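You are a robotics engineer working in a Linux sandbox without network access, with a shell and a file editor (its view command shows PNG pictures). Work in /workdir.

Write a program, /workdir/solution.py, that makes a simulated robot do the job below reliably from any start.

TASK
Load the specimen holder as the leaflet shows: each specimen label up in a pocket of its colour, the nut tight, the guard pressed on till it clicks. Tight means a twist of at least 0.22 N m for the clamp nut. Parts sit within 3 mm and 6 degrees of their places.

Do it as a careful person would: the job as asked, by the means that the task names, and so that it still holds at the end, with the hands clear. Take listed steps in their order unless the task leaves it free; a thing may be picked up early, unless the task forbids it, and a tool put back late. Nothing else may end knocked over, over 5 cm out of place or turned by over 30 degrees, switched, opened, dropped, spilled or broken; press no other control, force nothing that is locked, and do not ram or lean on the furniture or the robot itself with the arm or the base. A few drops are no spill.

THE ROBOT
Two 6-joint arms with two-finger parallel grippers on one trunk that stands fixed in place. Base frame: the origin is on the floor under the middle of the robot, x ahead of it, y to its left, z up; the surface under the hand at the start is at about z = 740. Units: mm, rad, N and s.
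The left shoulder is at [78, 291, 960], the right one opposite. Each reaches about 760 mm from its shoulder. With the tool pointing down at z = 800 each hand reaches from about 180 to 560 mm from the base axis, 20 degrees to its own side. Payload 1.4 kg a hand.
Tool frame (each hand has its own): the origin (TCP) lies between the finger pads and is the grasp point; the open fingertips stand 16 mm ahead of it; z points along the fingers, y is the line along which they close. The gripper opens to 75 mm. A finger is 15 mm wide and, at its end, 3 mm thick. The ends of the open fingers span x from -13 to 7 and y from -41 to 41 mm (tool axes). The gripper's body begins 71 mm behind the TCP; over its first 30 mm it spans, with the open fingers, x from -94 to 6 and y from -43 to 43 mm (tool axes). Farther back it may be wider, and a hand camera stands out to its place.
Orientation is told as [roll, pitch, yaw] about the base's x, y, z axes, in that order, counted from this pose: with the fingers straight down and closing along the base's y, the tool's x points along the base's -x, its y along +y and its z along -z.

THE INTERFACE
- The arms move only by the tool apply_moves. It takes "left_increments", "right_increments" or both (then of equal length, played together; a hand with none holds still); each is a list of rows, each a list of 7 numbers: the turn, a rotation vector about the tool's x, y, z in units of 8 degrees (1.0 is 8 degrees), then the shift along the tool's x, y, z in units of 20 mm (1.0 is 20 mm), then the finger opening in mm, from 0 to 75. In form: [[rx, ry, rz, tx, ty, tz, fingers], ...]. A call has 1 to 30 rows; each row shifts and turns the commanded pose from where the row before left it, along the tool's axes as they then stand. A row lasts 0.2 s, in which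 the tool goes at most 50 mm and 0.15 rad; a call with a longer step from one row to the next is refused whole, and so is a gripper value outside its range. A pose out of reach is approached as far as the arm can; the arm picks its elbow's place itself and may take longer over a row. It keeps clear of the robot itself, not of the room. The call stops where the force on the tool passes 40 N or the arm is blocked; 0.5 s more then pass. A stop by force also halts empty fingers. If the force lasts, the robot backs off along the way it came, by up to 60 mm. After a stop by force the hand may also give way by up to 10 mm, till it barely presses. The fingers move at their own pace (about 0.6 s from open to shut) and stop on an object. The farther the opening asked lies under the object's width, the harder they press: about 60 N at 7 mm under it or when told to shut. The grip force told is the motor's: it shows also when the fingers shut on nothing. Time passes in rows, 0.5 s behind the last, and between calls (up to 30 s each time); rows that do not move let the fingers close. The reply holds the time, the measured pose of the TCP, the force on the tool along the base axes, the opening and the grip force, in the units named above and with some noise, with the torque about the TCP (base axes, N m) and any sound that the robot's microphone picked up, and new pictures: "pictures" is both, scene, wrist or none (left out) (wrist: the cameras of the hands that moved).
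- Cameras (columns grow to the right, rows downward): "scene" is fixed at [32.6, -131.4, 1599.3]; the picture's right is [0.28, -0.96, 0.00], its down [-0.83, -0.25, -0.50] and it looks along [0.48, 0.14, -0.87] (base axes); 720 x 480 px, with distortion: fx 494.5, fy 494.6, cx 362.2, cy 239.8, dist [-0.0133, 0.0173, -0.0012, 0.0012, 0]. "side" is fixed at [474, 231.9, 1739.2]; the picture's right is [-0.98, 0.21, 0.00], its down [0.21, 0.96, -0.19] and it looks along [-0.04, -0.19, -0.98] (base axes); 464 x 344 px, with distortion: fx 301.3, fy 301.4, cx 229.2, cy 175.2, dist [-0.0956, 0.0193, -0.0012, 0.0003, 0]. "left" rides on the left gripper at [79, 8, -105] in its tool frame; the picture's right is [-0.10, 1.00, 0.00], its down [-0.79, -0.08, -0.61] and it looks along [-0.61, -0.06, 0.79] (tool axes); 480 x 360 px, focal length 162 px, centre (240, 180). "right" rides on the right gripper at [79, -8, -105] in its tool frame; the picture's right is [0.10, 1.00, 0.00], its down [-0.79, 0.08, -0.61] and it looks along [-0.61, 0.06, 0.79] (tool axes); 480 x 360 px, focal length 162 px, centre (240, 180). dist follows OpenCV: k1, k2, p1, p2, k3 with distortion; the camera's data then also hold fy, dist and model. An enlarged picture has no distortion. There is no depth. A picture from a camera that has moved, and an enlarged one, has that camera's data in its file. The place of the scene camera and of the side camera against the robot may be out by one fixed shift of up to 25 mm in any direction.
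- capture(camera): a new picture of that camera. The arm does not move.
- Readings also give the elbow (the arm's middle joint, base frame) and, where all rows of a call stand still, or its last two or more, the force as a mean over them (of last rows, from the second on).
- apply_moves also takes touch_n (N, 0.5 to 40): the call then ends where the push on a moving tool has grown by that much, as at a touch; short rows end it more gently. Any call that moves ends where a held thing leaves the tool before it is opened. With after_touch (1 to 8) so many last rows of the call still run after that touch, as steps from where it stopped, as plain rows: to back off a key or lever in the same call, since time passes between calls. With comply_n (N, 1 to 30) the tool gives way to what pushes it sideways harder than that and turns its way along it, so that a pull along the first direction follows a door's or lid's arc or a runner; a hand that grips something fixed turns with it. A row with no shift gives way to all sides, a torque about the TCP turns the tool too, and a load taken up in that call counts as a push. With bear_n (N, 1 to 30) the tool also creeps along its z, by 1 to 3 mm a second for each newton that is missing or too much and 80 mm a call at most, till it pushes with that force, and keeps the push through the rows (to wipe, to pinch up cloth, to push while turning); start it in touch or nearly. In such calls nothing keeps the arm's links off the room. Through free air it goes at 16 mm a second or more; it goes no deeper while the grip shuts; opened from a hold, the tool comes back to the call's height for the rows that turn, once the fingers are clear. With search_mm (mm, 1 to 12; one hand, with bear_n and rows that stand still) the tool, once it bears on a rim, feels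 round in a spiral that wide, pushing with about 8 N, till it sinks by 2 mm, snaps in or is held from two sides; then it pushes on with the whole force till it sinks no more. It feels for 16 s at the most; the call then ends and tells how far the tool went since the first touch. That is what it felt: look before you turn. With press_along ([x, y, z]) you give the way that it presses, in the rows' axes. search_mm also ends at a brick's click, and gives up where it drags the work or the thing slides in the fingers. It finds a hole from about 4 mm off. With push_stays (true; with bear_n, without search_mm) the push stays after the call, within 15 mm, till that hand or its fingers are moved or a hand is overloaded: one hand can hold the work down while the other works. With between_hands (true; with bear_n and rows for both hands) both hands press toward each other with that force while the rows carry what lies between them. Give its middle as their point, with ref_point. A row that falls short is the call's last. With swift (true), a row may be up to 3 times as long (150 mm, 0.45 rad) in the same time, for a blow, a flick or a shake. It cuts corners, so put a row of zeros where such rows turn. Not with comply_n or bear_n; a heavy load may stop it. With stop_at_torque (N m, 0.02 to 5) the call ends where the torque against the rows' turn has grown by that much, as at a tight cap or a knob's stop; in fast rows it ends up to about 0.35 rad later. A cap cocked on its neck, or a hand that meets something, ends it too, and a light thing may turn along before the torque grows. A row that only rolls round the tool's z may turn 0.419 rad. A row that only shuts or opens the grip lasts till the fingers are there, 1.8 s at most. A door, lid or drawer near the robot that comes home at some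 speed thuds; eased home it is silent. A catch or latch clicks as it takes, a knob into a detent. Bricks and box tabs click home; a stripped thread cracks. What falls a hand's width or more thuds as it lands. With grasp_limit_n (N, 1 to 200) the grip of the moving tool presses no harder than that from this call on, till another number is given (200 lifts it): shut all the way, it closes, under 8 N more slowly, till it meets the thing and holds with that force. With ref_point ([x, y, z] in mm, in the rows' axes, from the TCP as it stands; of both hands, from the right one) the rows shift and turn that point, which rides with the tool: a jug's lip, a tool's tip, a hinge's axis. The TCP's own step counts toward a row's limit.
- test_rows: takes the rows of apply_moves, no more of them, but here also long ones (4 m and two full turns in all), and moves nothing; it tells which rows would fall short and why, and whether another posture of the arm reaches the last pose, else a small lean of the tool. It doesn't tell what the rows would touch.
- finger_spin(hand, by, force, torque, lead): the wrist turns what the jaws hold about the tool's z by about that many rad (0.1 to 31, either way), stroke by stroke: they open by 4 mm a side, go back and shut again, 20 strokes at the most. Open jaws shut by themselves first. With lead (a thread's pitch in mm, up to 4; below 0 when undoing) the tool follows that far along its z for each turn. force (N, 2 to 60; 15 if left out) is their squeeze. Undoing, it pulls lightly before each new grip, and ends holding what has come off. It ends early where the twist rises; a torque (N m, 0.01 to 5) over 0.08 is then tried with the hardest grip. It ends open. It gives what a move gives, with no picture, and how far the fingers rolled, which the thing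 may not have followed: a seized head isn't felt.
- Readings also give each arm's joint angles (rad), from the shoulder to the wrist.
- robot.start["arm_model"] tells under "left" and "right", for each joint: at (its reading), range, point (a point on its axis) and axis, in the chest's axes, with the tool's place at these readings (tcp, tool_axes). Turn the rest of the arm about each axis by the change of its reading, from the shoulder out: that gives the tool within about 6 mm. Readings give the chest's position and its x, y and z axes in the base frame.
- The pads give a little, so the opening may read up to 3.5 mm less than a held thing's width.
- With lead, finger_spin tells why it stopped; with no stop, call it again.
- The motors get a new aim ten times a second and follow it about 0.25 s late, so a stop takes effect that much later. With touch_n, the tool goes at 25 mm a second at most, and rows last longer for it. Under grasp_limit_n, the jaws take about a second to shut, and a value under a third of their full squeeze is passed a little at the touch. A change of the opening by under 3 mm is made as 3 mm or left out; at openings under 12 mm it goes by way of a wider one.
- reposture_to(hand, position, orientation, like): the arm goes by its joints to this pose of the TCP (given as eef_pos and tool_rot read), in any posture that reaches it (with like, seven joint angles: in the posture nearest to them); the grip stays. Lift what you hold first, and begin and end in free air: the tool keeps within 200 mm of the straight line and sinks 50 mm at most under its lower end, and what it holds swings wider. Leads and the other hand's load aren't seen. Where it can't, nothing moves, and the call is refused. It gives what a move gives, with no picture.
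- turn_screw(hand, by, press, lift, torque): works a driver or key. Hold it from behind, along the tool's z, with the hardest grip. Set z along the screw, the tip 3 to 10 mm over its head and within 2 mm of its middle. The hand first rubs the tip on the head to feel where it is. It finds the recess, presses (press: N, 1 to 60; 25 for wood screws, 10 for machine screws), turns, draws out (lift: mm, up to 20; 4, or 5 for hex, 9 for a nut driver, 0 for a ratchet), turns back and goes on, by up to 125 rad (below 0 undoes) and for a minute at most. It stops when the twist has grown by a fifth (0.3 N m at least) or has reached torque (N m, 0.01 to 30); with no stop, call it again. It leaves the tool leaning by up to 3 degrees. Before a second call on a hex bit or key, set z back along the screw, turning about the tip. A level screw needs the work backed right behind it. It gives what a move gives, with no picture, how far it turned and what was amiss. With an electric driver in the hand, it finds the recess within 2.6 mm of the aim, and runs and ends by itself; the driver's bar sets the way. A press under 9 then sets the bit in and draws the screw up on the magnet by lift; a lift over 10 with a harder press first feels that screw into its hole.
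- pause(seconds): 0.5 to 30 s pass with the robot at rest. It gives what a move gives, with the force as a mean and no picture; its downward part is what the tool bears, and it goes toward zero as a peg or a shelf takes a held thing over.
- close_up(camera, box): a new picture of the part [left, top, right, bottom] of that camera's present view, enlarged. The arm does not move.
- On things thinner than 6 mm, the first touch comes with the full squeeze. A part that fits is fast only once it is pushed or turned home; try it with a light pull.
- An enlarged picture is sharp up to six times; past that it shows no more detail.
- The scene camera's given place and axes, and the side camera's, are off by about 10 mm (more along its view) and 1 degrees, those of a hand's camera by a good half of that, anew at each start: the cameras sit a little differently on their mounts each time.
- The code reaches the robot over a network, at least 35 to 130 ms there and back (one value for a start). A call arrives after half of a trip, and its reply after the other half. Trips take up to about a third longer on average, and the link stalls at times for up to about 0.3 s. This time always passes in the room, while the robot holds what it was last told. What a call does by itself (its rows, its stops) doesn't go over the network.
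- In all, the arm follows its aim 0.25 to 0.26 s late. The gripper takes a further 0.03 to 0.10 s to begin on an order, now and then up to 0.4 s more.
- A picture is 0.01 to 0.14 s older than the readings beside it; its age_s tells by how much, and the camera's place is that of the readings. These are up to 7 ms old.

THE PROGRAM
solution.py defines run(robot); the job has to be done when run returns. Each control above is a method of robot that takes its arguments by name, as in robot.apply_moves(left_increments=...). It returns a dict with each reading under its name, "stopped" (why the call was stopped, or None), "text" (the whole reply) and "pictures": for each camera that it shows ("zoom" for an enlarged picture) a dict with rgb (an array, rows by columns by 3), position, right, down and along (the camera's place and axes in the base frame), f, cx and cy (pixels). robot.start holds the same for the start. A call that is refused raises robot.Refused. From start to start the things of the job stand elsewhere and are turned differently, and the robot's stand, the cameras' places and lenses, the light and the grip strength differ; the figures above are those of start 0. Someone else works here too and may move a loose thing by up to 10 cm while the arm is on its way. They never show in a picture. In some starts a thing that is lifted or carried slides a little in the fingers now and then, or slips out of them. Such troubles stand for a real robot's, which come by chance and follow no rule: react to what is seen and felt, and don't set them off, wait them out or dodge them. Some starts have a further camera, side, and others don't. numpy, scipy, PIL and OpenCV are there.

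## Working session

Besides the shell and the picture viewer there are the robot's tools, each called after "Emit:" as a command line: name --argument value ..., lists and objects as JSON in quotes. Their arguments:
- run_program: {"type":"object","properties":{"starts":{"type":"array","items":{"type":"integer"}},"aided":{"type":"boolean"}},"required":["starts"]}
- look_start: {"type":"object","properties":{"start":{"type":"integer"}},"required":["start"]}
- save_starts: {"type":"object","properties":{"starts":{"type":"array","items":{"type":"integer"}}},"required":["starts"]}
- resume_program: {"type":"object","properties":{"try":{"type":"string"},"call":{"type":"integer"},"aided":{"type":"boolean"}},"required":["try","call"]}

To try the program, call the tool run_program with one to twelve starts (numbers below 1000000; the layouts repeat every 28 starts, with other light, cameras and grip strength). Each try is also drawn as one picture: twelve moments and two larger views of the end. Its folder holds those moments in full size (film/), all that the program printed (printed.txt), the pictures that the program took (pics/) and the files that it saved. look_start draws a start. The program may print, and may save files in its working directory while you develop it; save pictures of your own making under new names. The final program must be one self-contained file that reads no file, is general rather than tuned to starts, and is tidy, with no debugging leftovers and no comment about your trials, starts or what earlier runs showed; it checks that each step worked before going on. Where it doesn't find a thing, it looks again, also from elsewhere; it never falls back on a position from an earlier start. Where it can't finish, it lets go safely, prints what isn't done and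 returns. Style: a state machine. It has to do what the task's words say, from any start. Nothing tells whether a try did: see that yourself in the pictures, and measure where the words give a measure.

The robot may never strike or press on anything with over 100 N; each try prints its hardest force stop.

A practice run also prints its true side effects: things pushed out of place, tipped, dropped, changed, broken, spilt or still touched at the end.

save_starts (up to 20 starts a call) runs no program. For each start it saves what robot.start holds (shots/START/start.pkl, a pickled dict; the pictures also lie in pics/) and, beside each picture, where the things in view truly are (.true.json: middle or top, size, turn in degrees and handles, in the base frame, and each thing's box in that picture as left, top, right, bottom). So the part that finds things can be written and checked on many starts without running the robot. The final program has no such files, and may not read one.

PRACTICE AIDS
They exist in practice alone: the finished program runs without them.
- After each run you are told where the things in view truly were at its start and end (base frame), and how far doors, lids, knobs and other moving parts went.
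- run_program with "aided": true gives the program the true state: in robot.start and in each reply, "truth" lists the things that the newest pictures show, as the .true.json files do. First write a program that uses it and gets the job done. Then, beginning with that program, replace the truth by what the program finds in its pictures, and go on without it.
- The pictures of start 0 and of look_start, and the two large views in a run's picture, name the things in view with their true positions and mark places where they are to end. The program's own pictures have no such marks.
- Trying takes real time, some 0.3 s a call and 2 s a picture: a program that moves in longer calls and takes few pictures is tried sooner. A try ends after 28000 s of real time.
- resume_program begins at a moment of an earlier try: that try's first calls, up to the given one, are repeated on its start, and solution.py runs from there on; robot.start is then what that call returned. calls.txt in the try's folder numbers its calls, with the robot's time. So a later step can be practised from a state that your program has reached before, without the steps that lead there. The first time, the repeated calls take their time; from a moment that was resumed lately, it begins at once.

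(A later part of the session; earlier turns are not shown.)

```bash
cd /workdir && cat src/g_world.py src/h_plan.py
```

```text
# ----------------------------------------------------------------------------
# What is known of the room, and how pictures add to it
# ----------------------------------------------------------------------------

ON_TABLE = np.array([0.002, 0.002, 0.3, 60.0, 60.0, 0.3])
NUDGE = np.array([0.06, 0.06, 0.08, 5.0, 5.0, 4.0])


def box(xs, ys, zs):
    return np.array([[x, y, z] for x in xs for y in ys for z in zs], float)


def hand_pieces(opening):
    """The gripper and its camera as convex pieces, in the tool's frame."""
    g = opening / 2
    sections = [box((back, front), (g, g + thick), (z,))
                for z, back, front, thick in ((16, -4, 7, 3), (-6, -24, 7, 9), (-40, -56, 6, 28), (-58, -78, 6, 36))]
    fingers = [np.vstack(pair) * [1, way, 1] for pair in zip(sections, sections[1:]) for way in (-1, 1)]
    camera = carry(pose(rotm([0, -0.66, 0]), [79, 0, -105]), box((-8, 8), (-22, 22), (-32, 0)))
    return fingers + [box((-85, 0), (-48, 48), (-71, -58)), box((-94, 6), (-43, 43), (-101, -71)),
                      box((-80, -8), (-36, 36), (-190, -101)), camera]


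def link_pieces(arm):
    joints = carry(arm.footing(), arm.chain.frames(arm.q + arm.error())[2])
    corners = 38 * box(*[(-1, 1)] * 3)
    return [np.vstack([a + corners, b + corners]) for a, b in zip(joints[:4], joints[1:5])]


class Camera:
    def __init__(self, name, start, belief, arm=None):
        self.name, self.arm, self.lens = name, arm, View(start["pictures"][name])
        if arm:
            self.mount = belief.add(inv(arm.told) @ self.lens.told, [0.012] * 3 + [5.0] * 3)
        else:
            self.mount = belief.add(self.lens.told, [0.018] * 3 + [18.0, 18.0, 25.0])
        self.unknowns = [self.mount] + (arm.unknowns if arm else [])
        self.white, self.calibrated = None, False

    def pose(self):
        return self.arm.tool() @ self.mount.value if self.arm else self.mount.value

    def frame(self, points):
        """The box of the camera's picture that just holds these points."""
        size = np.array([self.lens.width, self.lens.height])
        pixels = self.lens.image(carry(inv(self.pose()), points)).clip(0, size)
        half = size / 2 * np.clip((np.ptp(pixels, axis=0) / size).max(), 1 / 5, 1)
        middle = np.clip((pixels.min(0) + pixels.max(0)) / 2, half, size - half)
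        return [int(round(v)) for v in (*(middle - half), *(middle + half))]


class Part:
    """place is the part's pose in the base frame or, while an arm holds it, in that arm's tool frame."""

    def __init__(self, name, place):
        self.name, self.kind, self.place = name, KINDS[name], place
        self.holder, self.seat, self.sightings, self.pin_votes = None, None, 0.0, np.zeros(2)

    def pose(self):
        return self.holder.tool() @ self.place.value if self.holder else self.place.value

    def unknowns(self):
        return [self.place] + (self.holder.unknowns if self.holder else [])

    def hull(self, margin=0.0):
        radius = self.kind.radius * (1.4 if self.name == "plate" else 1.0) + margin
        return carry(self.pose(), np.vstack([circle(radius, -margin, count=12), circle(radius, self.kind.solids[0][2], count=12),
                                             circle(1.0, self.kind.height + margin, count=1)]))


class World:
    def __init__(self, robot):
        self.robot, self.belief = robot, Belief()
        self.arms = {hand: Arm(robot, hand, self.belief) for hand in ("left", "right")}
        self.cameras = {name: Camera(name, robot.start, self.belief, self.arms.get(name))
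                        for name in ("scene", "side", "left", "right") if name in robot.start["pictures"]}
        self.parts, self.cleared = [], [np.array([[200.0, -40], [200, 40], [300, 0]])]

    def all(self, name):
        """The parts of a kind: those in hand or in place, and then the ones seen most often."""
        parts = [part for part in self.parts if part.name == name]
        return sorted(parts, key=lambda p: (not p.holder, p.seat is None, -p.sightings - 4 * p.pin_votes.max()))[:KINDS[name].number]

    def one(self, name):
        return next(iter(self.all(name)), None)

    def known(self):
        return [part for name in KINDS for part in self.all(name)]

    def missing(self):
        return [name for name, kind in KINDS.items() if len(self.all(name)) < kind.number]

    def look(self, camera, points=None):
        """A new picture, enlarged on these points if they are given, with the robot masked in it."""
        if points is None:
            view = View(self.robot.capture(camera=camera.name)["pictures"][camera.name], camera.white)
            camera.white = view.white
        else:
            view = View(self.robot.close_up(camera=camera.name, box=camera.frame(points))["pictures"]["zoom"], camera.white)
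        view.camera = camera
        return self.masked(view)

    def masked(self, view):
        view.T, view.hidden[:] = view.camera.pose(), 0
        for arm in self.arms.values():
            own = arm is view.camera.arm
            for piece in [carry(arm.tool(), piece) for piece in hand_pieces(arm.opening)] + ([] if own else link_pieces(arm)):
                points = carry(inv(view.T), piece)
                if points[:, 2].min() > 20:
                    view.cover(points, view.hidden, 0.006 * view.f[0] + 1)
        return view

    def take(self, view, predict, unknowns, fit, size, period=2 * np.pi, trial=False):
        """Feeds a fit to the filter, allowing for the errors of the model; or only tells how unlikely it is."""
        T, doubt = self.belief.doubt(predict, unknowns)
        yaw = yaw_of(inv(fit.T) @ T)
        D = standing(0, 0, 0, yaw - wrap(yaw, period) if period else yaw)
        seen, M = fit.T @ D, np.kron(np.eye(2), D[:3, :3])
        eye = inv(seen)[:3, 3]
        pixels, across = view.f[0] * size / norm(eye), 0.15 + 0.3 * norm(eye) / view.f[0]
        floor = np.diag([0.004 + 0.4 / pixels] * 2 + [0.003 + 0.3 / pixels if period else 10.0] + [across] * 3) ** 2
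        floor[3:, 3:] += np.outer(eye, eye) * (0.002 + 0.3 / pixels) ** 2
        soften = np.linalg.inv(np.eye(6) + M.T @ fit.info @ M @ floor)
        information, pull = soften @ M.T @ fit.info @ M, soften @ M.T @ fit.pull
        if trial:
            miss = twist(inv(seen) @ T)
            return miss @ np.linalg.solve(np.eye(6) + information @ doubt, information @ miss)
        self.belief.update(predict, unknowns, seen, information, pull)
        view.T = view.camera.pose()

    def take_part(self, view, part, fit, trial=False):
        return self.take(view, lambda: inv(view.camera.pose()) @ part.pose(), view.camera.unknowns + part.unknowns(),
                         fit, part.kind.radius, part.kind.period, trial)

    def calibrate(self, arm):
        """Finds where the hand's camera sits from the fingers that it shows."""
        camera = self.cameras[arm.hand]
        view = self.look(camera, carry(arm.tool(), box((-40, 10), (-62, 62), (-30, 30))))
        view.hidden[:] = 0
        T, doubt = self.belief.doubt(lambda: inv(camera.mount.value), [camera.mount])
        spread = np.sqrt(np.trace(doubt[3:, 3:])) * view.f[0] / norm(T[:3, 3])
        fit = Fit(view, fingers_shape(arm.opening), T).slide(1.6 * spread + 3).refine(doubt * 2, (0.4 * spread + 4, 8, 5, 3), T)
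        if fit.support > 0.7:
            self.take(view, lambda: inv(camera.mount.value), [camera.mount], fit, 40.0)
        return fit.support > 0.7

    def outline_of(self, part):
        """The part's shape, less what the parts around it hide."""
        back = inv(part.pose())
        others = [(carry(back, other.pose()[:3, 3]), other.kind.solids) for other in self.known() if other is not part]

        def shape(o):
            part.kind.shape(o)
            for centre, solids in others:
                for radius, low, high in solids if norm(centre) < 220 else ():
                    o.solid(radius, centre[2] + low, centre[2] + high, centre[:2])
        return shape

    def measure(self, view, part, support=0.65):
        """Fits a part where it should be or, failing that, a little way off. Tells whether it was found."""
        T, doubt = self.belief.doubt(lambda: inv(view.camera.pose()) @ part.pose(), view.camera.unknowns + part.unknowns())
        nudge = NUDGE * ([0.03, 0.03, 1, 1, 1, 0.1] if part.holder is None and part.seat is None else 1)
        fits = []
        for extra in (0.1 * nudge, nudge):
            wide = 1.5 * doubt + np.diag(extra) ** 2
            scale = view.f[0] / norm(T[:3, 3])
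            spread = scale * np.sqrt(np.linalg.eigvalsh(wide[3:, 3:])[-1])
            fit = Fit(view, self.outline_of(part), T)
            if T[2, 3] < 40 or len(fit.lay_out()[0]) < 10:
                return False
            fit.slide(2.5 * spread + 2)
            if part.name == "nut":
                fit.spin(rad(np.arange(-9, 12, 3.75)))
                T = T @ standing(0, 0, 0, yaw_of(inv(T) @ fit.T))
            fits.append(fit.refine(wide, (min(0.5 * spread, 10) + 3, 4, 3), T))
            if fit.support > 0.85:
                break
        fit = max(fits, key=lambda f: f.support + 0.1 * (f is fits[0]))
        if fit.support < support or fit.count < 20:
            return False
        if self.take_part(view, part, fit, trial=True) > 30:
            self.belief.loosen(part.place, nudge)
        self.take_part(view, part, fit)
        self.note(view, part, fit)
        return True

    def note(self, view, part, fit):
        part.sightings += fit.support
        if part.name == "plate":
            self.count_pins(view, part)

    def count_pins(self, view, plate):
        """Votes for the two sides of the plate that show a bright dot with dark all round it."""
        T, level = inv(view.T) @ plate.pose(), view.maps[..., LUM].copy()
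        for k in range(4):
            centre = PIN_OFFSET * rotm([0, 0, k * np.pi / 2])[:2, 0]
            dot, ring = (view.image(carry(T, circle(radius, PIN_TOP - 1, centre, 12))) for radius in (1.5, 11.0))
            if view.shows(dot).all():
                plate.pin_votes[k % 2] += max(0.0, sample(level, dot[None]).max() - np.percentile(sample(level, ring[None]), 80) - 0.05)

    def search(self, view, names=tuple(KINDS)):
        """Looks a picture over for parts that stand on the table, and matches them with the known ones."""
        for _ in range(2):
            doubt = self.belief.doubt(view.camera.pose, view.camera.unknowns)[1]
            tilt, before = np.sqrt(np.linalg.eigvalsh(doubt[:3, :3])[-1]) + 0.003, view.T
            found, waiting = spot(view, tilt, names), [part for part in self.parts if part.holder is None]
            if tilt < 0.03:
                break
            self.match(view, [sighting for sighting in found if sighting[0] != "guard"], list(waiting))
            if norm(rotv(before[:3, :3].T @ view.T[:3, :3])) < 0.02:
                break
        for name, fit in self.match(view, found, waiting):
            x, y, z = (view.T @ fit.T)[:3, 3]
            x, y = view.at_height(view.image(fit.T[:3, 3]), TABLE)[:2]
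            if all(norm(other.pose()[:2, 3] - (x, y)) > other.kind.radius + 5 for other in self.known()
                   if other.sightings > 1.5 or other.kind.radius > KINDS[name].radius):
                part = Part(name, self.belief.add(standing(x, y, TABLE, yaw_of(view.T @ fit.T)), ON_TABLE))
                self.parts.append(part)
                self.take_part(view, part, fit)
                self.note(view, part, fit)

    def match(self, view, found, parts):
        """Takes in the sightings that agree with known parts, the surest first, and returns the others."""
        found = list(found)
        for _ in range(len(found)):
            cost = np.array([[min(self.take_part(view, part, fit, trial=True), 40) if part.name == name else 40
                              for part in parts] for name, fit in found]).reshape(len(found), len(parts))
            pairs = [(i, j) for i, j in zip(*linear_sum_assignment(cost)) if cost[i, j] < 40]
            if not pairs:
                break
            i, j = min(pairs, key=lambda pair: cost[pair] + 15 * parts[pair[1]].kind.number - parts[pair[1]].kind.radius / 5)
            part, fit = parts.pop(j), found.pop(i)[1]
            self.take_part(view, part, fit)
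            self.note(view, part, fit)
        return found


# ----------------------------------------------------------------------------
# Planning: how to hold a part, and how to get there
# ----------------------------------------------------------------------------

GRASP_POINT = np.array([0.0, 0.0, 11.0])
TILTS, AZIMUTHS = rad(np.arange(-10, 71, 5)), rad(np.arange(0, 360, 10))
PLATFORM_FRONT, PLATFORM_TOP = 135.0, 905.0
SPARE_OPENING = 18.0


def hand_points(opening):
    """Points all over the hand, in the tool's frame, and the room that each needs."""
    share = np.linspace(0, 1, 5)
    blend = np.stack([1 - share, share], 1)
    skin = np.abs(box(*[share - 0.5] * 3)).max(1) > 0.49
    points = np.vstack([np.einsum("ia,jb,kc,abcx->ijkx", blend, blend, blend, piece.reshape(2, 2, 2, 3)).reshape(-1, 3)[skin]
                        for piece in hand_pieces(opening)])
    return points, 1.0 + 0.06 * (16 - points[:, 2])


def hold_pose(position, grip, tilt, azimuth):
    """The tool's pose for holding an upright part whose underside is at this position."""
    T = tool_pose(position, azimuth, tilt)
    return shifted(T, (grip[1] + 5 * np.cos(tilt) + max(7 * np.sin(tilt), -4 * np.sin(tilt))) * UP - T[:3, :3] @ GRASP_POINT)


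def within_reach(arm, T, margin=0.06):
    """The pose, drawn back toward the arm's foot as far as it takes."""
    inward = unit((arm.chain.points[0] - T[:3, 3]) * [1, 1, 0])
    for distance in np.arange(0, 200, 4.0):
        if arm.solve(shifted(T, distance * inward), margin) is not None:
            return shifted(T, distance * inward)
    raise Trouble(f"the {arm.hand} arm cannot get near that place")


class Room:
    """The obstacles as they are known now. Beyond the area that the parts take up there may be unknown ones."""

    def __init__(self, world, without=None):
        self.world = world
        parts = [part for part in world.known() if part.holder is None]
        self.things = [(inv(part.pose()), part.name == "plate", part.kind.solids) for part in parts if part is not without]
        corners = np.vstack([part.hull()[:, :2] for part in parts] + world.cleared)
        self.corners = cv2.convexHull(corners.astype(np.float32))[:, 0].astype(float)
        sides = np.roll(self.corners, -1, 0) - self.corners
        self.normals = sides[:, ::-1] * [1, -1] / norm(sides, axis=1)[:, None]

    def outside(self, points):
        return (points[:, :2] @ self.normals.T - (self.corners * self.normals).sum(1)).max(1)

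    def gaps(self, points):
        """How far each point is from the table, the robot's platform and the parts."""
        gaps = np.minimum(points[:, 2] - TABLE, np.maximum(points[:, 0] - PLATFORM_FRONT, points[:, 2] - PLATFORM_TOP))
        low, high = points.min(0) - 150, points.max(0) + 150
        for back, square, solids in self.things:
            centre = -back[:3, 3] @ back[:3, :3]
            if (centre > low).all() and (centre < high).all():
                x, y, z = carry(back, points).T
                across = np.maximum(np.abs(x), np.abs(y)) if square else np.hypot(x, y)
                for radius, _, top in solids + ([(PIN_OFFSET + 4, 0, PIN_TOP)] if square else []):
                    gaps = np.minimum(gaps, np.maximum(across - radius, z - top))
        return gaps

    def strain(self, arm, T, hand, slack=0.0):
        """How awkward a pose of the tool is; infinite if it is out of reach or blocked."""
        q = arm.solve(T, 0.03 - 0.005 * slack)
        if q is None:
            return np.inf
        points, needed = carry(T, hand[0]), hand[1]
        spare = self.gaps(points) - needed + slack
        if spare.min() < 0:
            return np.inf
        stray = self.outside(points[::3]) - 30 - 80 * np.clip((points[::3, 2] - TABLE - 95) / 30, 0, 1)
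        tilt = np.arccos(np.clip(-T[2, 2], -1, 1))
        return (((tilt - rad(10)) / rad(22)) ** 2 + (q[5] / rad(70)) ** 2 + 5 * np.exp(-arm.chain.margin(q) / 0.12)
                + 4 * np.exp(-(spare + 2 * np.maximum(4 - needed, 0) * 2).min() / 5) + (max(stray.max(), 0) / 25) ** 2)

    def strains(self, arm, position, grip):
        """The strain of holding a part there, for each tilt and azimuth."""
        hand, bearing = hand_points(grip[0] + SPARE_OPENING), heading(position - arm.chain.points[0])
        table = np.full((len(TILTS), len(AZIMUTHS)), np.inf)
        if norm((position - arm.chain.points[0])[:2]) < 790:
            for k in np.flatnonzero(np.abs(wrap(AZIMUTHS - bearing)) < rad(95)):
                table[:, k] = [self.strain(arm, hold_pose(position, grip, tilt, AZIMUTHS[k]), hand) for tilt in TILTS]
        return table

    def free_places(self, radius, near, count):
        """Places on the table, among the parts, with room for a part of this radius; those by the given point first."""
        places = np.append(GROUND[::6, ::6].reshape(-1, 2), np.full((GROUND[::6, ::6].size // 2, 1), TABLE), 1)
        spare = -self.outside(places) + 10
        for back, square, solids in self.things:
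            x, y, _ = np.abs(carry(back, places)).T
            gap = np.hypot(np.maximum(x - PLATE_HALF, 0), np.maximum(y - PLATE_HALF, 0)) if square else np.hypot(x, y) - solids[0][0]
            spare = np.minimum(spare, gap - 12)
        spare = np.minimum(spare, places[:, 0] - 230 + radius) - radius
        chosen = []
        for i in np.argsort(norm(places[:, :2] - near[:2], axis=1) - 2 * np.minimum(spare, 20)):
            if spare[i] > 0 and len(chosen) < count and all(norm(places[i] - other) > 55 for other in chosen):
                chosen.append(places[i])
        return chosen

    def way(self, arm, goal, held=None):
        """Joint angles that lead up, across and down to the goal, as low as is safe."""
        points = hand_points(max(arm.opening, arm.jaws))[0][::2]
        if held:
            points = np.vstack([points, carry(inv(arm.tool()), held.hull())])
        start = arm.tool()
        for level in np.arange(min(start[2, 3], goal[2, 3]), 1100, 15.0):
            ends = [within_reach(arm, shifted(T, (level - T[2, 3]) * UP)) if level > T[2, 3] else T for T in (start, goal)]
            across = line(arm, *ends, 30.0)
            swept = np.vstack([carry(arm.tool(q), points) for q in across])
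            if self.gaps(swept).min() > 16 and (swept[self.outside(swept) > 50, 2] > TABLE + 115).all():
                up, down = line(arm, start, ends[0], 20.0), line(arm, ends[1], goal, 20.0)
                return up + up[-1:] + across[1:] + down[:1] * (len(down) > 1) + down
        raise Trouble(f"there is no free way for the {arm.hand} arm")


def line(arm, A, B, pace):
    """Joint angles that take the tool from one pose to another along a straight line."""
    first, last = arm.solve(A, -1.0), arm.solve(B)
    if first is None or last is None:
        raise Trouble(f"that place is out of the {arm.hand} arm's reach")
    count = int(np.ceil(max(norm(B[:3, 3] - A[:3, 3]), 260 * np.abs(last - first).max()) / pace))
    path = [first]
    for s in (np.arange(count) + 1) / max(count, 1):
        eased = first + s * (last - first)
        q = arm.solve(pose(arm.tool(eased)[:3, :3], (1 - s) * A[:3, 3] + s * B[:3, 3]))
        path.append(eased if q is None else q)
    return path


class Move:
    """One way to carry a part: with which arm, grip and tilt, from which azimuth, and to which pose."""

    def __init__(self, cost, arm=None, grip=None, tilt=0.0, azimuth=0.0, target=None, final=True):
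        self.cost, self.arm, self.grip, self.tilt, self.azimuth = cost, arm, grip, tilt, azimuth
        self.target, self.final = target, final


class Planner:
    def __init__(self, world, part):
        self.part, self.tables = part, {}
        self.before, self.after = Room(world), Room(world, without=part)
        self.ways = [(arm, grip) for arm in world.arms.values() for grip in part.kind.grips]

    def table(self, arm, grip, T):
        key = arm.hand, grip, tuple(T[:3, 3])
        if key not in self.tables:
            room = self.before if np.allclose(T[:3, 3], self.part.pose()[:3, 3]) else self.after
            self.tables[key] = room.strains(arm, T[:3, 3], grip) + 2.0 * self.part.kind.grips.index(grip)
        return self.tables[key]

    def direct(self, source, target):
        """The best single move. A round part may be turned at will, the disc only by half turns."""
        best, turn = Move(np.inf), int(round((yaw_of(target) - yaw_of(source)) / AZIMUTHS[1]))
        for arm, grip in self.ways:
            picking = self.table(arm, grip, source)
            if np.isfinite(picking).any():
                placing = self.table(arm, grip, target)
                if self.part.kind.period:
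                    placing = np.minimum(np.roll(placing, -turn, 1), np.roll(placing, len(AZIMUTHS) // 2 - turn, 1))
                total = picking + 1.5 * (placing if self.part.kind.period else placing.min(1, keepdims=True))
                i, k = np.unravel_index(total.argmin(), total.shape)
                if total[i, k] < best.cost:
                    best = Move(total[i, k], arm, grip, TILTS[i], AZIMUTHS[k], target)
        return best

    def plan(self, seats, detour):
        """The best move to one of the seats or, if that saves more than the cost of a detour, to a free place."""
        source = self.part.pose()
        best = min((self.direct(source, seat) for seat in seats), key=lambda move: move.cost)
        if best.cost < detour + 3:
            return best
        middle = np.array([400.0, 0.0, 0.0])
        radius, yaws = self.part.kind.radius, AZIMUTHS[:18] if self.part.kind.period else [0.0]
        for place in self.after.free_places(radius, middle, 4) + self.after.free_places(radius, source[:3, 3] * 0.8 + middle * 0.2, 2):
            for yaw in yaws:
                stop = standing(*place, yaw_of(source) + yaw)
                first = self.direct(source, stop)
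                if first.cost * 0.7 + detour < best.cost:
                    first.cost = 0.7 * first.cost + detour + min(self.direct(stop, seat).cost for seat in seats)
                    first.final = False
                    best = min(best, first, key=lambda move: move.cost)
        return best
```

```bash
cd /workdir && cat src/i_hands.py exp.py dev/hooks.py dev/watch.py mk.sh dev/fric.py
```

```text
# ----------------------------------------------------------------------------
# What the hands do
# ----------------------------------------------------------------------------

class Hands:
    def __init__(self, world):
        self.world = world

    def held_by(self, arm):
        return next((part for part in self.world.parts if part.holder is arm), None)

    def travel(self, arm, goal):
        arm.follow(Room(self.world).way(arm, within_reach(arm, goal), self.held_by(arm)))

    def park(self, arm):
        home = tool_pose(arm.chain.points[0] * [1, 1, 0] + [190, 0, 1000], 0.0, 0.0)
        if norm(arm.tool()[:3, 3] - home[:3, 3]) > 40:
            self.travel(arm, home)

    def make_way_for(self, arm):
        for other in self.world.arms.values():
            if other is not arm:
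                self.park(other)

    def middle(self):
        places = [part.pose()[:3, 3] for part in self.world.known()]
        return np.mean(places, 0) if places else np.array([450.0, 0.0, TABLE])

    def scan_from_above(self, enlarged=False):
        """Searches the pictures of the fixed cameras, with both arms out of the way."""
        self.make_way_for(None)
        for camera in self.world.cameras.values():
            if camera.arm is None:
                self.world.search(self.world.look(camera))
                for offset in ([-60, -170, 0], [60, 170, 0]) if enlarged and self.world.missing() else ():
                    self.world.search(self.world.look(camera, self.middle() + offset + circle(260, 0)))

    def scan_with(self, arm, reach=300.0, pan=0.0):
        """Searches the table with a hand's camera, held high."""
        self.make_way_for(arm)
        foot, camera = arm.chain.points[0] * [1, 1, 0], self.world.cameras[arm.hand]
        bearing = heading(self.middle() - foot)
        self.travel(arm, tool_pose(foot + [reach * np.cos(bearing), reach * np.sin(bearing), 940], bearing + pan, 0.0))
        view = self.world.look(camera)
        if not camera.calibrated:
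            camera.calibrated = self.world.calibrate(arm)
        self.world.search(self.world.masked(view))

    def observe(self, arm, parts, margin=12.0, others=()):
        """Measures parts in one enlarged picture of the hand's camera, and others that it may show; tells if all parts were found."""
        view = self.world.look(self.world.cameras[arm.hand], np.vstack([part.hull(margin) for part in parts]))
        found = [self.world.measure(view, part) for part in (*others, *parts)]
        return all(found[len(others):])

    def step(self, arm, goal, pace=10.0):
        arm.follow(line(arm, arm.tool(), within_reach(arm, goal, 0.02), pace)[1:])

    def check_grip(self, arm, width):
        if not width - 5 < arm.opening < width + 3:
            raise Trouble(f"the {arm.hand} fingers stand at {arm.opening:.0f} mm, not at {width:.0f}")

    def pick(self, part, move):
        arm, (width, tips) = move.arm, move.grip
        over = min(high for _, _, high in part.kind.solids if high > tips) - tips + 8

        def goal(lift):
            return shifted(hold_pose(part.pose()[:3, 3], move.grip, move.tilt, move.azimuth), lift * UP)

        self.make_way_for(arm)
        arm.jaws = width + SPARE_OPENING
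        self.travel(arm, goal(over + 40))
        if not self.observe(arm, [part], 35.0):
            raise Trouble(f"the {part.name} is not where it was")
        self.step(arm, goal(over))
        if not self.observe(arm, [part]):
            raise Trouble(f"the {part.name} is not where it was")
        arm.settle(within_reach(arm, goal(over), 0.02), GRASP_POINT, across=3.0, upward=5.0, turn=0.05)
        self.step(arm, goal(0), 6.0)
        arm.settle(within_reach(arm, goal(0), 0.02), GRASP_POINT, across=1.5, upward=2.0, turn=0.035)
        arm.grip(0)
        self.check_grip(arm, width)
        self.world.cleared.append(part.hull()[:, :2])

        def squeezed():
            T = inv(arm.tool()) @ part.place.value
            middle = carry(T, [0, 0, tips + 8])
            return shifted(turned(T, swing(T[:3, 2], unit(T[:3, 2] * [1, 0, 1])), middle), [0, -middle[1], 0])

        self.world.belief.redefine(part.place, squeezed, [part.place] + arm.unknowns, [0.012, 0.012, 0.03, 0.6, 0.6, 0.6])
        part.holder, part.seat, part.grip, arm.load = arm, None, move.grip, part.kind.weight

    def best_turn(self, arm, part, target):
        """The turn about its own axis with which the held part is best put at the target."""
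        room, hand = Room(self.world), hand_points(part.grip[0] + 10)
        turns = [standing(0, 0, 0, yaw) for yaw in ([0.0, np.pi] if part.kind.period else AZIMUTHS)]
        for slack in (0.0, 4.0):
            strains = [room.strain(arm, target @ turn @ inv(part.place.value), hand, slack) for turn in turns]
            if np.isfinite(strains).any():
                return turns[np.argmin(strains)]
        raise Trouble(f"the {part.name} cannot be put there as it is held")

    def bear_down(self, arm, part, target, force=0.0, circling=0.0):
        """Leads the held part to the target, round about it if asked, and adds a push. Returns how high the part stays."""
        goal = within_reach(arm, target @ inv(part.place.value), 0.0)
        path = line(arm, arm.tool(), goal, 3.0)
        if circling:
            spiral = np.linspace(0.25, 1, 24)[:, None] * circling * np.tile(circle(1.0, 0.0, count=8), (3, 1))
            path = [arm.solve(within_reach(arm, shifted(goal, offset), 0.0)) for offset in spiral] + path[-1:]
        aims, _ = arm.aims_for(path)
        push = arm.give(path[-1], -force * UP)
        arm.send(aims + [aims[-1] + share * push for share in ((0.35, 0.7, 1, 1, 1) if force else (1, 1))])
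        self.check_grip(arm, part.grip[0])
        return part.pose()[2, 3] - target[2, 3]

    def enter(self, part, target, entry):
        """Feels the held part in, with a light push, where it begins to mate: entry above the target."""
        inside = shifted(target, (entry - 6.5) * UP)
        return any(self.bear_down(part.holder, part, inside, circling=radius) < 3.5 for radius in (0.0, 2.0, 3.5))

    def let_go(self, arm, rest=None):
        """Opens the fingers and lifts them clear; the part is taken to drop to the height of rest."""
        part = self.held_by(arm)
        arm.load = 0.0
        arm.relax()

        def resting():
            T = part.pose()
            return standing(T[0, 3], T[1, 3], rest, yaw_of(T))

        self.world.belief.redefine(part.place, resting, part.unknowns(), [0.004, 0.004, 0.02, 1.2, 1.2, 0.4])
        part.holder = None
        arm.grip(part.grip[0] + 12)
        self.step(arm, shifted(arm.tool(), (part.kind.height - part.grip[1] + 20) * UP))

    def bring(self, part, target, heights, marks):
        """Brings the held part over a target, which is given as a function, and aims it by the marks that lie there."""
        arm = part.holder
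        turn = self.best_turn(arm, part, target())

        def goal(lift):
            return shifted(target() @ turn, lift * UP) @ inv(part.place.value)

        for k, lift in enumerate(heights):
            (self.step if k else self.travel)(arm, goal(lift))
            self.check_grip(arm, part.grip[0])
            self.observe(arm, [part, *marks[:1]], others=marks[1:])
        arm.settle(within_reach(arm, goal(heights[-1]), 0.02), part.place.value[:3, 3], upward=2.5)
        return turn


def main(robot):
    w=World(robot); h=Hands(w)
    for a in w.arms.values(): a.resync()
    h.scan_from_above()
    for a in w.arms.values(): h.scan_with(a)
    plate,disc=w.one('plate'),w.one('disc')
    def put(part,target,high,entry,marks,force):
        m=Planner(w,part).plan([target()],99); h.pick(part,m)
        for k in range(3):
            turn=h.bring(part,target,(high,entry+4),marks)
            if h.enter(part,target()@turn,entry): break
        h.bear_down(m.arm,part,target()@turn,force)
        part.seat=1; h.let_go(m.arm,target()[2,3]); h.observe(m.arm,[part,marks[0]])
    put(disc,lambda: plate.pose()@standing(0,0,16.5,plate.pin_votes.argmax()*np.pi/2),35,10,[plate],5)
    for c in TINT:
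        for p,(k,xy) in zip(w.all(c),[x for x in POCKETS if x[0]==c]):
            put(p,lambda: disc.pose()@standing(*xy,3),40,9,[disc,plate],4)
    pp=w.one('pressure plate')
    put(pp,lambda: disc.pose()@standing(0,0,27),55,15,[disc,plate],3)
    nut=w.one('nut'); target=lambda: disc.pose()@standing(0,0,68)
    m=Planner(w,nut).plan([target()],99); h.pick(nut,m); a=m.arm
    room=Room(w); hand=hand_points(53); b=heading(target()[:3,3]-a.chain.points[0])
    az=[x for x in b+rad(np.arange(70,-71,-5)) if room.strain(a,hold_pose(target()[:3,3]-20*UP,m.grip,m.tilt,x),hand)<14]
    print('range',np.degrees([az[0]-b,az[-1]-b]))
    def best_turn(arm,part,T):
        now=heading((T@inv(part.place.value))[:3,1])-np.pi/2; return standing(0,0,0,az[0]-now)
    h.best_turn=best_turn
    turn=h.bring(nut,target,(20,4),[pp,disc,plate]); del h.best_turn
    h.enter(nut,target()@turn,0); h.bear_down(a,nut,shifted(target()@turn,-8*UP),3); h.observe(a,[nut,pp],others=[disc])
    for k in range(45):
        T=a.tool(); c=nut.pose()[:3,3]; z0=c[2]; az0=heading(T[:3,1])
        path=[a.solve(within_reach(a,turned(T,[0,0,x-az[0]],c),0)) for x in az]
        aims,_=a.aims_for(path); aims=[x+a.give(q,-2*UP) for x,q in zip(aims,path)]
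        stop=a.send(aims+aims[-1:]*2,stop_at_torque=0.3); T2=a.tool()
        print(f"STROKE {k} z {z0-disc.pose()[2,3]:.1f}->{nut.pose()[2,3]-disc.pose()[2,3]:.1f} turned {np.degrees(wrap(heading(T2[:3,1])-az0)):.1f} of {np.degrees(az[-1]-az[0]):.0f} F {a.force()} M {a.reply[a.hand+'_wrist_torque']} off {nut.pose()[:2,3]-disc.pose()[:2,3]}")
        if stop: break
        a.load=0; a.relax(); z=nut.pose()[2,3]
        w.belief.redefine(nut.place,lambda: disc.pose()@standing(0,0,z-disc.pose()[2,3]),[disc.place],[.02,.02,.1,.5,.5,2.5]); nut.holder=None; nut.seat=1
        a.grip(55); c=nut.pose()[:3,3]
        a.follow([a.solve(within_reach(a,hold_pose(c,m.grip,m.tilt,x),0)) for x in az[::-1]])
        h.observe(a,[nut],25,others=[pp]); c=nut.pose()[:3,3]; print('   nut at',c-disc.pose()[:3,3],np.degrees(lean_of(nut.pose())).round(1))
        a.settle(hold_pose(c,m.grip,m.tilt,az[0]),GRASP_POINT,across=1.5); a.grip(0); h.check_grip(a,41)
        w.belief.redefine(nut.place,lambda: inv(a.tool())@nut.place.value,[nut.place]+a.unknowns,[.01,.01,.1,.5,.5,.5]); nut.holder=a
    nut.seat=1; h.let_go(a,nut.pose()[2,3]); h.observe(a,[nut,pp]); print('nut',nut.pose()[:3,3]-disc.pose()[:3,3])
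    g=w.one('guard'); m=Planner(w,g).plan([target()],99); h.pick(g,m); a=m.arm
    turn=h.bring(g,target,(20,4),[nut,pp,disc]); h.enter(g,target()@turn,0)
    for f in (4,8,14,20,28):
        h.bear_down(a,g,shifted(target()@turn,-8*UP),f); print(a.reply['text'][-150:], [k for k in a.reply if 'left' not in k and 'right' not in k])
    g.seat=1; h.let_go(a,g.pose()[2,3]); h.observe(a,[g,nut]); print('guard',g.pose()[:3,3]-disc.pose()[:3,3])
def run(robot): dev_run(robot,main,1500)
# development only: recording, overlays, truth comparison
import pickle as _pk, os as _os, traceback as _tb
np.set_printoptions(precision=1, suppress=True, linewidth=200)
_NAME={'loading plate':'plate','holder disc':'disc','black specimen':'black','green specimen':'green','red specimen':'red','pressure plate':'pressure plate','clamp nut':'nut','thread guard':'guard'}
class Recorder:
    def __init__(s,robot):
        s.robot,s.start,s.Refused,s.log,s.n,s.truth,s.t=robot,robot.start,robot.Refused,[],0,[],0
        s.keep('start',{},robot.start)
    def keep(s,name,k,r):
        c=dict(r); c['pictures']={n:dict(p,rgb=cv2.imencode('.png',np.asarray(p['rgb'],np.uint8))[1]) for n,p in (r.get('pictures') or {}).items()}
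        s.log.append((name,k,c)); s.t=r.get('t',s.t)
        if r.get('truth'): s.truth=r['truth']
        if name!='start':
            for key in ('sound','heard','sounds'):
                if r.get(key): print(f'  [{s.n}] {key}:',r[key])
            if r.get('stopped'): print(f'  [{s.n}] stopped:',r['stopped'])
    def __getattr__(s,name):
        def call(**k):
            s.n+=1; r=getattr(s.robot,name)(**k); s.keep(name,k,r); return r
        return call
    def save(s):
        _pk.dump(s.log,open('rec.pkl','wb'))
_D={'fits':[],'view':None,'n':0,'robot':None,'save':True}
def _flush():
    v=_D['view']
    if v is not None and _D['save']:
        k=1.5 if v.width<600 else 1.0
        im=np.ascontiguousarray((255*(v.rgb[:,:,::-1]/255.)**0.7).astype(np.uint8))
        cs=cv2.findContours(v.hidden.copy(),cv2.RETR_LIST,cv2.CHAIN_APPROX_NONE)[0]; cv2.drawContours(im,cs,-1,(255,120,0),1)
        im=cv2.resize(im,None,fx=k,fy=k,interpolation=cv2.INTER_CUBIC)
        for f,took in _D['fits']:
            if not hasattr(f,'rows') or f.count<10: continue
            uv=v.image(carry(f.T,f.rows[:,:3]))
            for p,ok in zip(uv,f.found):
                cv2.circle(im,tuple(np.rint(((p.clip(-999,1999)+0.5)*k-0.5)*8).astype(int)),9,((255,255,0) if ok else (255,0,255)) if took else ((0,200,255) if ok else (0,0,255)),-1,cv2.LINE_AA,3)
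        if v.camera.arm: im=np.ascontiguousarray(im[::-1,::-1])
        cv2.putText(im,f"{_D['n']} {v.camera.name}",(4,16),0,0.55,(0,255,255),2)
        cv2.imwrite(f"o{_D['n']:03d}.jpg",im,[cv2.IMWRITE_JPEG_QUALITY,88])
    _D['view'],_D['fits']=None,[]
def _wrap(cls,name):
    def deco(f):
        old=getattr(cls,name); setattr(cls,name,lambda self,*a,**k: f(old,self,*a,**k))
    return deco
@_wrap(World,'look')
def _(old,self,*a,**k):
    _flush(); v=old(self,*a,**k); _D['view'],_D['n']=v,self.robot.n; return v
@_wrap(World,'take')
def _(old,self,view,predict,unknowns,fit,size,period=2*np.pi,trial=False):
    if not trial: _D['fits'].append((fit,True)); _D['took']=fit
    r=old(self,view,predict,unknowns,fit,size,period,trial)
    if trial: _D['chi']=r
    return r
@_wrap(Fit,'refine')
def _(old,self,*a,**k):
    _D['last']=self; return old(self,*a,**k)
@_wrap(World,'measure')
def _(old,self,view,part,*a,**k):
    T0=inv(view.camera.pose())@part.pose(); _D['last']=None; ok=old(self,view,part,*a,**k); f=_D['took'] if ok else _D['last']
    if not ok and f is not None: _D['fits'].append((f,False))
    d=view.T[:3,:3]@((inv(view.camera.pose())@part.pose())[:3,3]-T0[:3,3])
    print(f"  [{_D['n']}] {part.name}{'(held)' if part.holder else ''}: "+(f"sup {f.support:.2f} n {f.count} " if f is not None else '')+(f"chi {_D['chi']:.0f} moved {d}" if ok else 'NOT FOUND'))
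    return ok
@_wrap(World,'calibrate')
def _(old,self,arm):
    m=self.cameras[arm.hand].mount; p=m.value.copy(); ok=old(self,arm)
    if not ok: _D['fits'].append((_D['last'],False))
    print(f"  [{_D['n']}] fingers {arm.hand} sup {_D['last'].support:.2f} mount {m.value[:3,3]} turn {np.degrees(rotv(p[:3,:3].T@m.value[:3,:3]))}")
    return ok
def report(world):
    best=world.known()
    for p in world.parts:
        T=p.pose(); print(f"PART {p.name} {T[:3,3]} yaw {np.degrees(yaw_of(T)):.1f} seen {p.sightings:.1f}{'' if p in best else ' (spare)'}")
    print('pins',[p.pin_votes.round(2).tolist() for p in world.parts if p.name=='plate'],'missing',world.missing())
def dev_run(robot,main,limit=1500):
    dog=_watchdog(limit); r=_D['robot']=Recorder(robot); t0=time.process_time()
    try: main(r)
    except BaseException: print(_tb.format_exc()[-1500:])
    finally:
        dog.cancel(); _flush(); r.save(); print(f'calls {r.n} t {r.t:.0f} cpu {time.process_time()-t0:.0f}')

def _off(arm,goal,point):
    T=arm.tool(); return f"{carry(T,point)-carry(goal,point)} {np.degrees(rotv(T[:3,:3]@goal[:3,:3].T))}deg"
@_wrap(Arm,'settle')
def _(old,self,goal,point,*a,**k):
    n=self.robot.n; b=_off(self,goal,point); old(self,goal,point,*a,**k)
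    print(f"  [{self.robot.n}] settle {b}"+(f" -> {_off(self,goal,point)} in {self.robot.n-n}" if self.robot.n>n else ''))
@_wrap(Hands,'pick')
def _(old,self,part,move):
    print(f"PICK {part.name} {part.pose()[:2,3]} {move.arm.hand} grip {move.grip[0]} tilt {np.degrees(move.tilt):.0f} az {np.degrees(move.azimuth):.0f} cost {move.cost:.1f} final {move.final} t {self.world.robot.t:.0f}")
    old(self,part,move); print(f"  opening {move.arm.opening} force {move.arm.reply[move.arm.hand+'_grip_force']}")
@_wrap(Hands,'bear_down')
def _(old,self,arm,part,target,*a,**k):
    r=old(self,arm,part,target,*a,**k); D=inv(target)@part.pose()
    print(f"  [{self.world.robot.n}] pressed: off {part.pose()[:3,3]-target[:3,3]} lean {np.degrees(lean_of(D)):.1f} F {arm.force()}"); return r
import threading as _th, ctypes as _ct
class Watchdog(BaseException):
    pass
def _watchdog(limit):
    main=_th.current_thread().ident
    t=_th.Timer(limit,lambda: _ct.pythonapi.PyThreadState_SetAsyncExc(_ct.c_ulong(main),_ct.py_object(Watchdog))); t.daemon=True; t.start()
    return t
#!/bin/bash
cd /workdir; cat src/*.py dev/watch.py dev/hooks.py ${1:-exp.py} > solution.py; python -m py_compile solution.py
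import sys,os,io,contextlib,pickle,numpy as np
sys.path.insert(0,'/workdir/dev'); from replay import Replay
out=[]
for run in sys.argv[1:]:
    g={}; f=f'/workdir/runs/{run}/solution.py'; exec(compile(open(f).read(),f,'exec'),g); g['_D']['save']=False; Arm=g['Arm']; old=Arm.follow
    def follow(self,path,still=2):
        q0,a0,lag=self.q.copy(),self.aim.copy(),self.lag.copy(); old(self,path,still)
        if len(path): out.append(dict(run=run,hand=self.hand,n=self.robot.n,q0=q0,a0=a0,want=path[-1],q=self.q.copy(),aim=self.aim.copy(),side=self.side.copy(),lag=lag,load=self.load,give=self.give(self.q,np.array([0,0,1.])),path=np.array(path),J=self.chain.jacobian(self.q,np.array([0,0,20.]))))
    Arm.follow=follow; os.makedirs('/tmp/rp',exist_ok=True); os.chdir('/tmp/rp')
    with contextlib.redirect_stdout(io.StringIO()): g['run'](Replay(run))
pickle.dump(out,open('/tmp/fric.pkl','wb')); print(len(out))
```

```bash
cd /workdir; ls runs; ls runs/014_start15 | head -30
```

```text
002_start0
004_start0
005_start0
005_start3
006_start0
007_start0
008_start0
008_start7
009_start0
009_start10
009_start11
009_start3
009_start7
009_start9
010_start10
011_start1
011_start13
011_start18
012_start1
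013_start1
014_start15
calls.txt
film
film.png
o005.jpg
o006.jpg
o008.jpg
o009.jpg
o012.jpg
o013.jpg
o016.jpg
o018.jpg
o024.jpg
o026.jpg
o035.jpg
o037.jpg
o044.jpg
o046.jpg
o048.jpg
o056.jpg
o058.jpg
o066.jpg
o069.jpg
o071.jpg
o075.jpg
o077.jpg
o087.jpg
o090.jpg
o092.jpg
o096.jpg
o098.jpg
```

View /workdir/runs/013_start1/film.png

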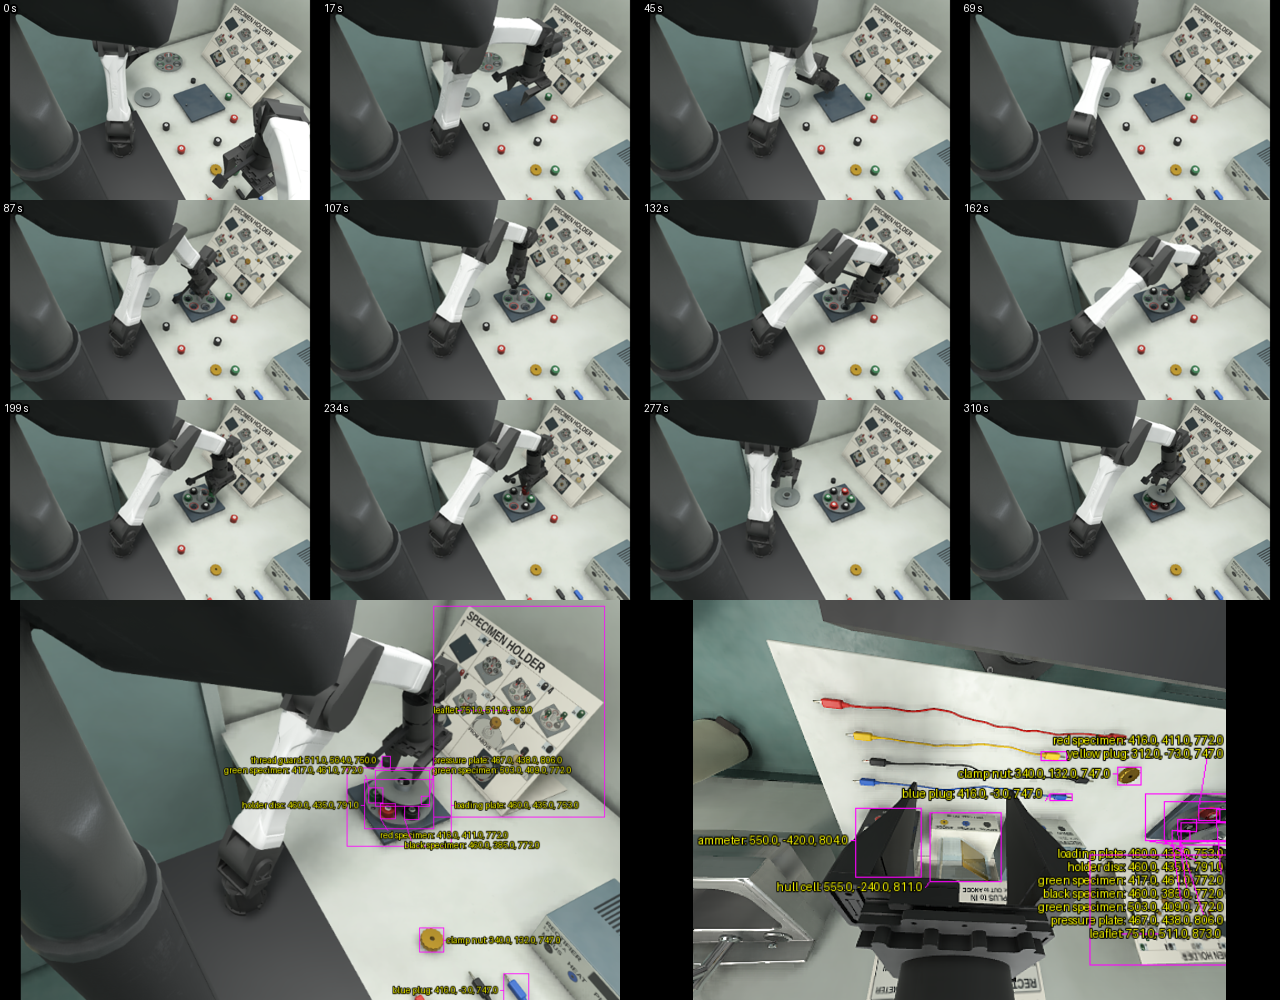

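```bash
cd /workdir && tail -60 runs/013_start1/printed.txt | cut -c1-170; cat runs/013_start1/calls.txt | tail -30 | cut -c1-150
```

```text
  [123] green(held): sup 0.93 n 41 chi 0 moved [0. 0. 0.]
  [123] disc: sup 0.99 n 153 chi 1 moved [-0.7  0.2 -0.4]
  [127] green: sup 0.89 n 57 chi 1 moved [1.4 0.1 0.5]
  [127] disc: sup 0.97 n 188 chi 1 moved [0.  0.2 0.5]
PICK red [277.9 258.7] left grip 30 tilt 10 az 320 cost 1.3 final True t 213
  [129] red: sup 0.96 n 78 chi 0 moved [0.6 0.3 0.1]
  [131] red: sup 1.00 n 78 chi 3 moved [ 0.5 -0.6  0.4]
  [131] settle [-0.4  0.5  0.9] [-0.1 -0.3 -0.1]deg
  [132] settle [-0.6  0.5  0.6] [-0.1  0.  -0.1]deg
  opening 28.3 force 49.7
  [135] plate: sup 1.00 n 45 chi 0 moved [ 0.4  0.4 -0.3]
  [135] red(held): sup 0.92 n 62 chi 0 moved [0.4 0.2 0. ]
  [135] disc: sup 0.98 n 203 chi 0 moved [-0.1  0.1  0.3]
  [137] plate: sup 0.97 n 34 chi 0 moved [ 0.2  0.1 -0.1]
  [137] red(held): sup 0.95 n 62 chi 0 moved [-0.1 -0.  -0.1]
  [137] disc: sup 0.98 n 176 chi 1 moved [-0.2  0.   0.2]
  [138] settle [-0.3 -2.2 -0.9] [ 0.1 -0.1 -0. ]deg -> [-0.3 -0.2 -0.5] [ 0.6 -0.1 -0. ]deg in 1
  [139] pressed: off [-1.1  0.9  0.2] lean 0.3 F [ 0.1 -1.2  8.4]
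  [140] red(held): sup 1.00 n 42 chi 0 moved [ 0.  0. -0.]
  [140] disc: sup 0.97 n 162 chi 2 moved [-0.8  0.1 -0.6]
  [144] red: sup 0.96 n 57 chi 2 moved [2.3 0.4 0.9]
  [144] disc: sup 0.96 n 194 chi 2 moved [-0.4 -0.1  0.6]
PICK red [551.7 285.7] left grip 30 tilt 20 az 340 cost 1.4 final True t 243
  [146] red: sup 0.99 n 78 chi 1 moved [-0.9  0.8 -1. ]
  [148] red: sup 0.92 n 78 chi 21 moved [-0.6 -1.4  0.8]
  [149] settle [2.1 4.  4.4] [ 0.1 -0.6  0.2]deg -> [ 1.3 -0.2  2.3] [-0.1 -0.6  0.1]deg in 1
  [150] settle [-0.6 -0.1  0.2] [ 0.  -0.1 -0.1]deg
  opening 28.6 force 49.8
  [153] plate: sup 1.00 n 38 chi 1 moved [ 0.7 -0.2 -0.2]
  [153] red(held): sup 0.98 n 64 chi 0 moved [-0.2 -0.1 -0.2]
  [153] disc: sup 0.89 n 124 chi 0 moved [-0.1 -0.  -0.1]
  [155] plate: sup 1.00 n 34 chi 1 moved [0.9 0.5 0.4]
  [155] red(held): sup 0.94 n 64 chi 0 moved [-0.  0.  0.]
  [155] disc: sup 0.88 n 125 chi 0 moved [-0.2 -0.  -0. ]
  [158] settle [ 2.  -0.6  1.5] [ 0.  -0.4 -0.3]deg -> [-0.5  0.4 -1.7] [ 0.2  0.  -0.1]deg in 3
  [159] pressed: off [-1.6  0.5  0.5] lean 0.2 F [ 0.8 -0.3 10.6]
  [160] red(held): sup 1.00 n 41 chi 0 moved [ 0.  0. -0.]
  [160] disc: sup 0.89 n 103 chi 2 moved [-0.9  0.1 -0.7]
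  [164] red: sup 0.91 n 56 chi 2 moved [1.6 0.6 1. ]
  [164] disc: sup 0.89 n 142 chi 0 moved [-0.1  0.   0.1]
PICK pressure plate [280.6 573.7] left grip 40 tilt 10 az 50 cost 0.5 final True t 272
  [166] pressure plate: sup 0.95 n 116 chi 1 moved [ 0.9 -1.1 -0.1]
  [168] pressure plate: sup 0.90 n 108 chi 3 moved [ 0.3 -0.7 -0.2]
  [168] settle [-0.7  0.4  0.2] [ 0.1 -0.2 -0. ]deg
  [169] settle [-0.1  0.9  1.3] [ 0.  -0.1 -0. ]deg
  opening 38.6 force 49.8
  [172] plate: sup 0.97 n 36 chi 1 moved [ 0.5  0.7 -0.1]
  [172] pressure plate(held): sup 0.76 n 92 chi 0 moved [ 0.   0.2 -0.1]
  [172] disc: sup 0.96 n 90 chi 0 moved [-0.   0.1  0.2]
  [174] plate: sup 1.00 n 40 chi 0 moved [ 0.3  0.2 -0.1]
  [174] pressure plate(held): sup 0.78 n 92 chi 0 moved [ 0.  0. -0.]
  [174] disc: sup 0.93 n 73 chi 0 moved [-0.2 -0.   0.2]
  [178] settle [ 2.9 -0.8  0.3] [ 0.2 -0.6 -0.3]deg -> [ 0.3  1.2 -1.1] [0.8 0.1 0. ]deg in 4
  [179] pressed: off [ 7.   2.8 12.5] lean 1.7 F [ 1.6 -0.5 13.7]
  [180] pressed: off [ 7.5  3.3 11.7] lean 1.9 F [ 3.1  0.1 15.8]
  [181] pressure plate(held): sup 0.43 n 93 NOT FOUND
  [181] disc: sup 0.91 n 81 chi 3 moved [-0.9  0.2 -0.8]
  [185] pressure plate: sup 0.34 n 111 NOT FOUND
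  [185] disc: sup 0.86 n 83 chi 1 moved [0.9 0.3 0.8]
calls 185 t 310 cpu 27
156 263.1 s apply_moves
157 264.4 s apply_moves
158 265.6 s apply_moves
159 268.3 s apply_moves
160 268.4 s close_up
161 269.7 s apply_moves
162 270.5 s apply_moves
163 272.3 s apply_moves
164 272.5 s close_up
165 276.7 s apply_moves
166 276.8 s close_up
167 279.0 s apply_moves
168 279.1 s close_up
169 281.1 s apply_moves
170 282.6 s apply_moves
171 288.1 s apply_moves
172 288.2 s close_up
173 290.2 s apply_moves
174 290.4 s close_up
175 291.9 s apply_moves
176 293.2 s apply_moves
177 294.4 s apply_moves
178 295.6 s apply_moves
179 298.7 s apply_moves
180 304.5 s apply_moves
181 304.7 s close_up
182 306.0 s apply_moves
183 307.9 s apply_moves
184 309.8 s apply_moves
185 309.9 s close_up
```

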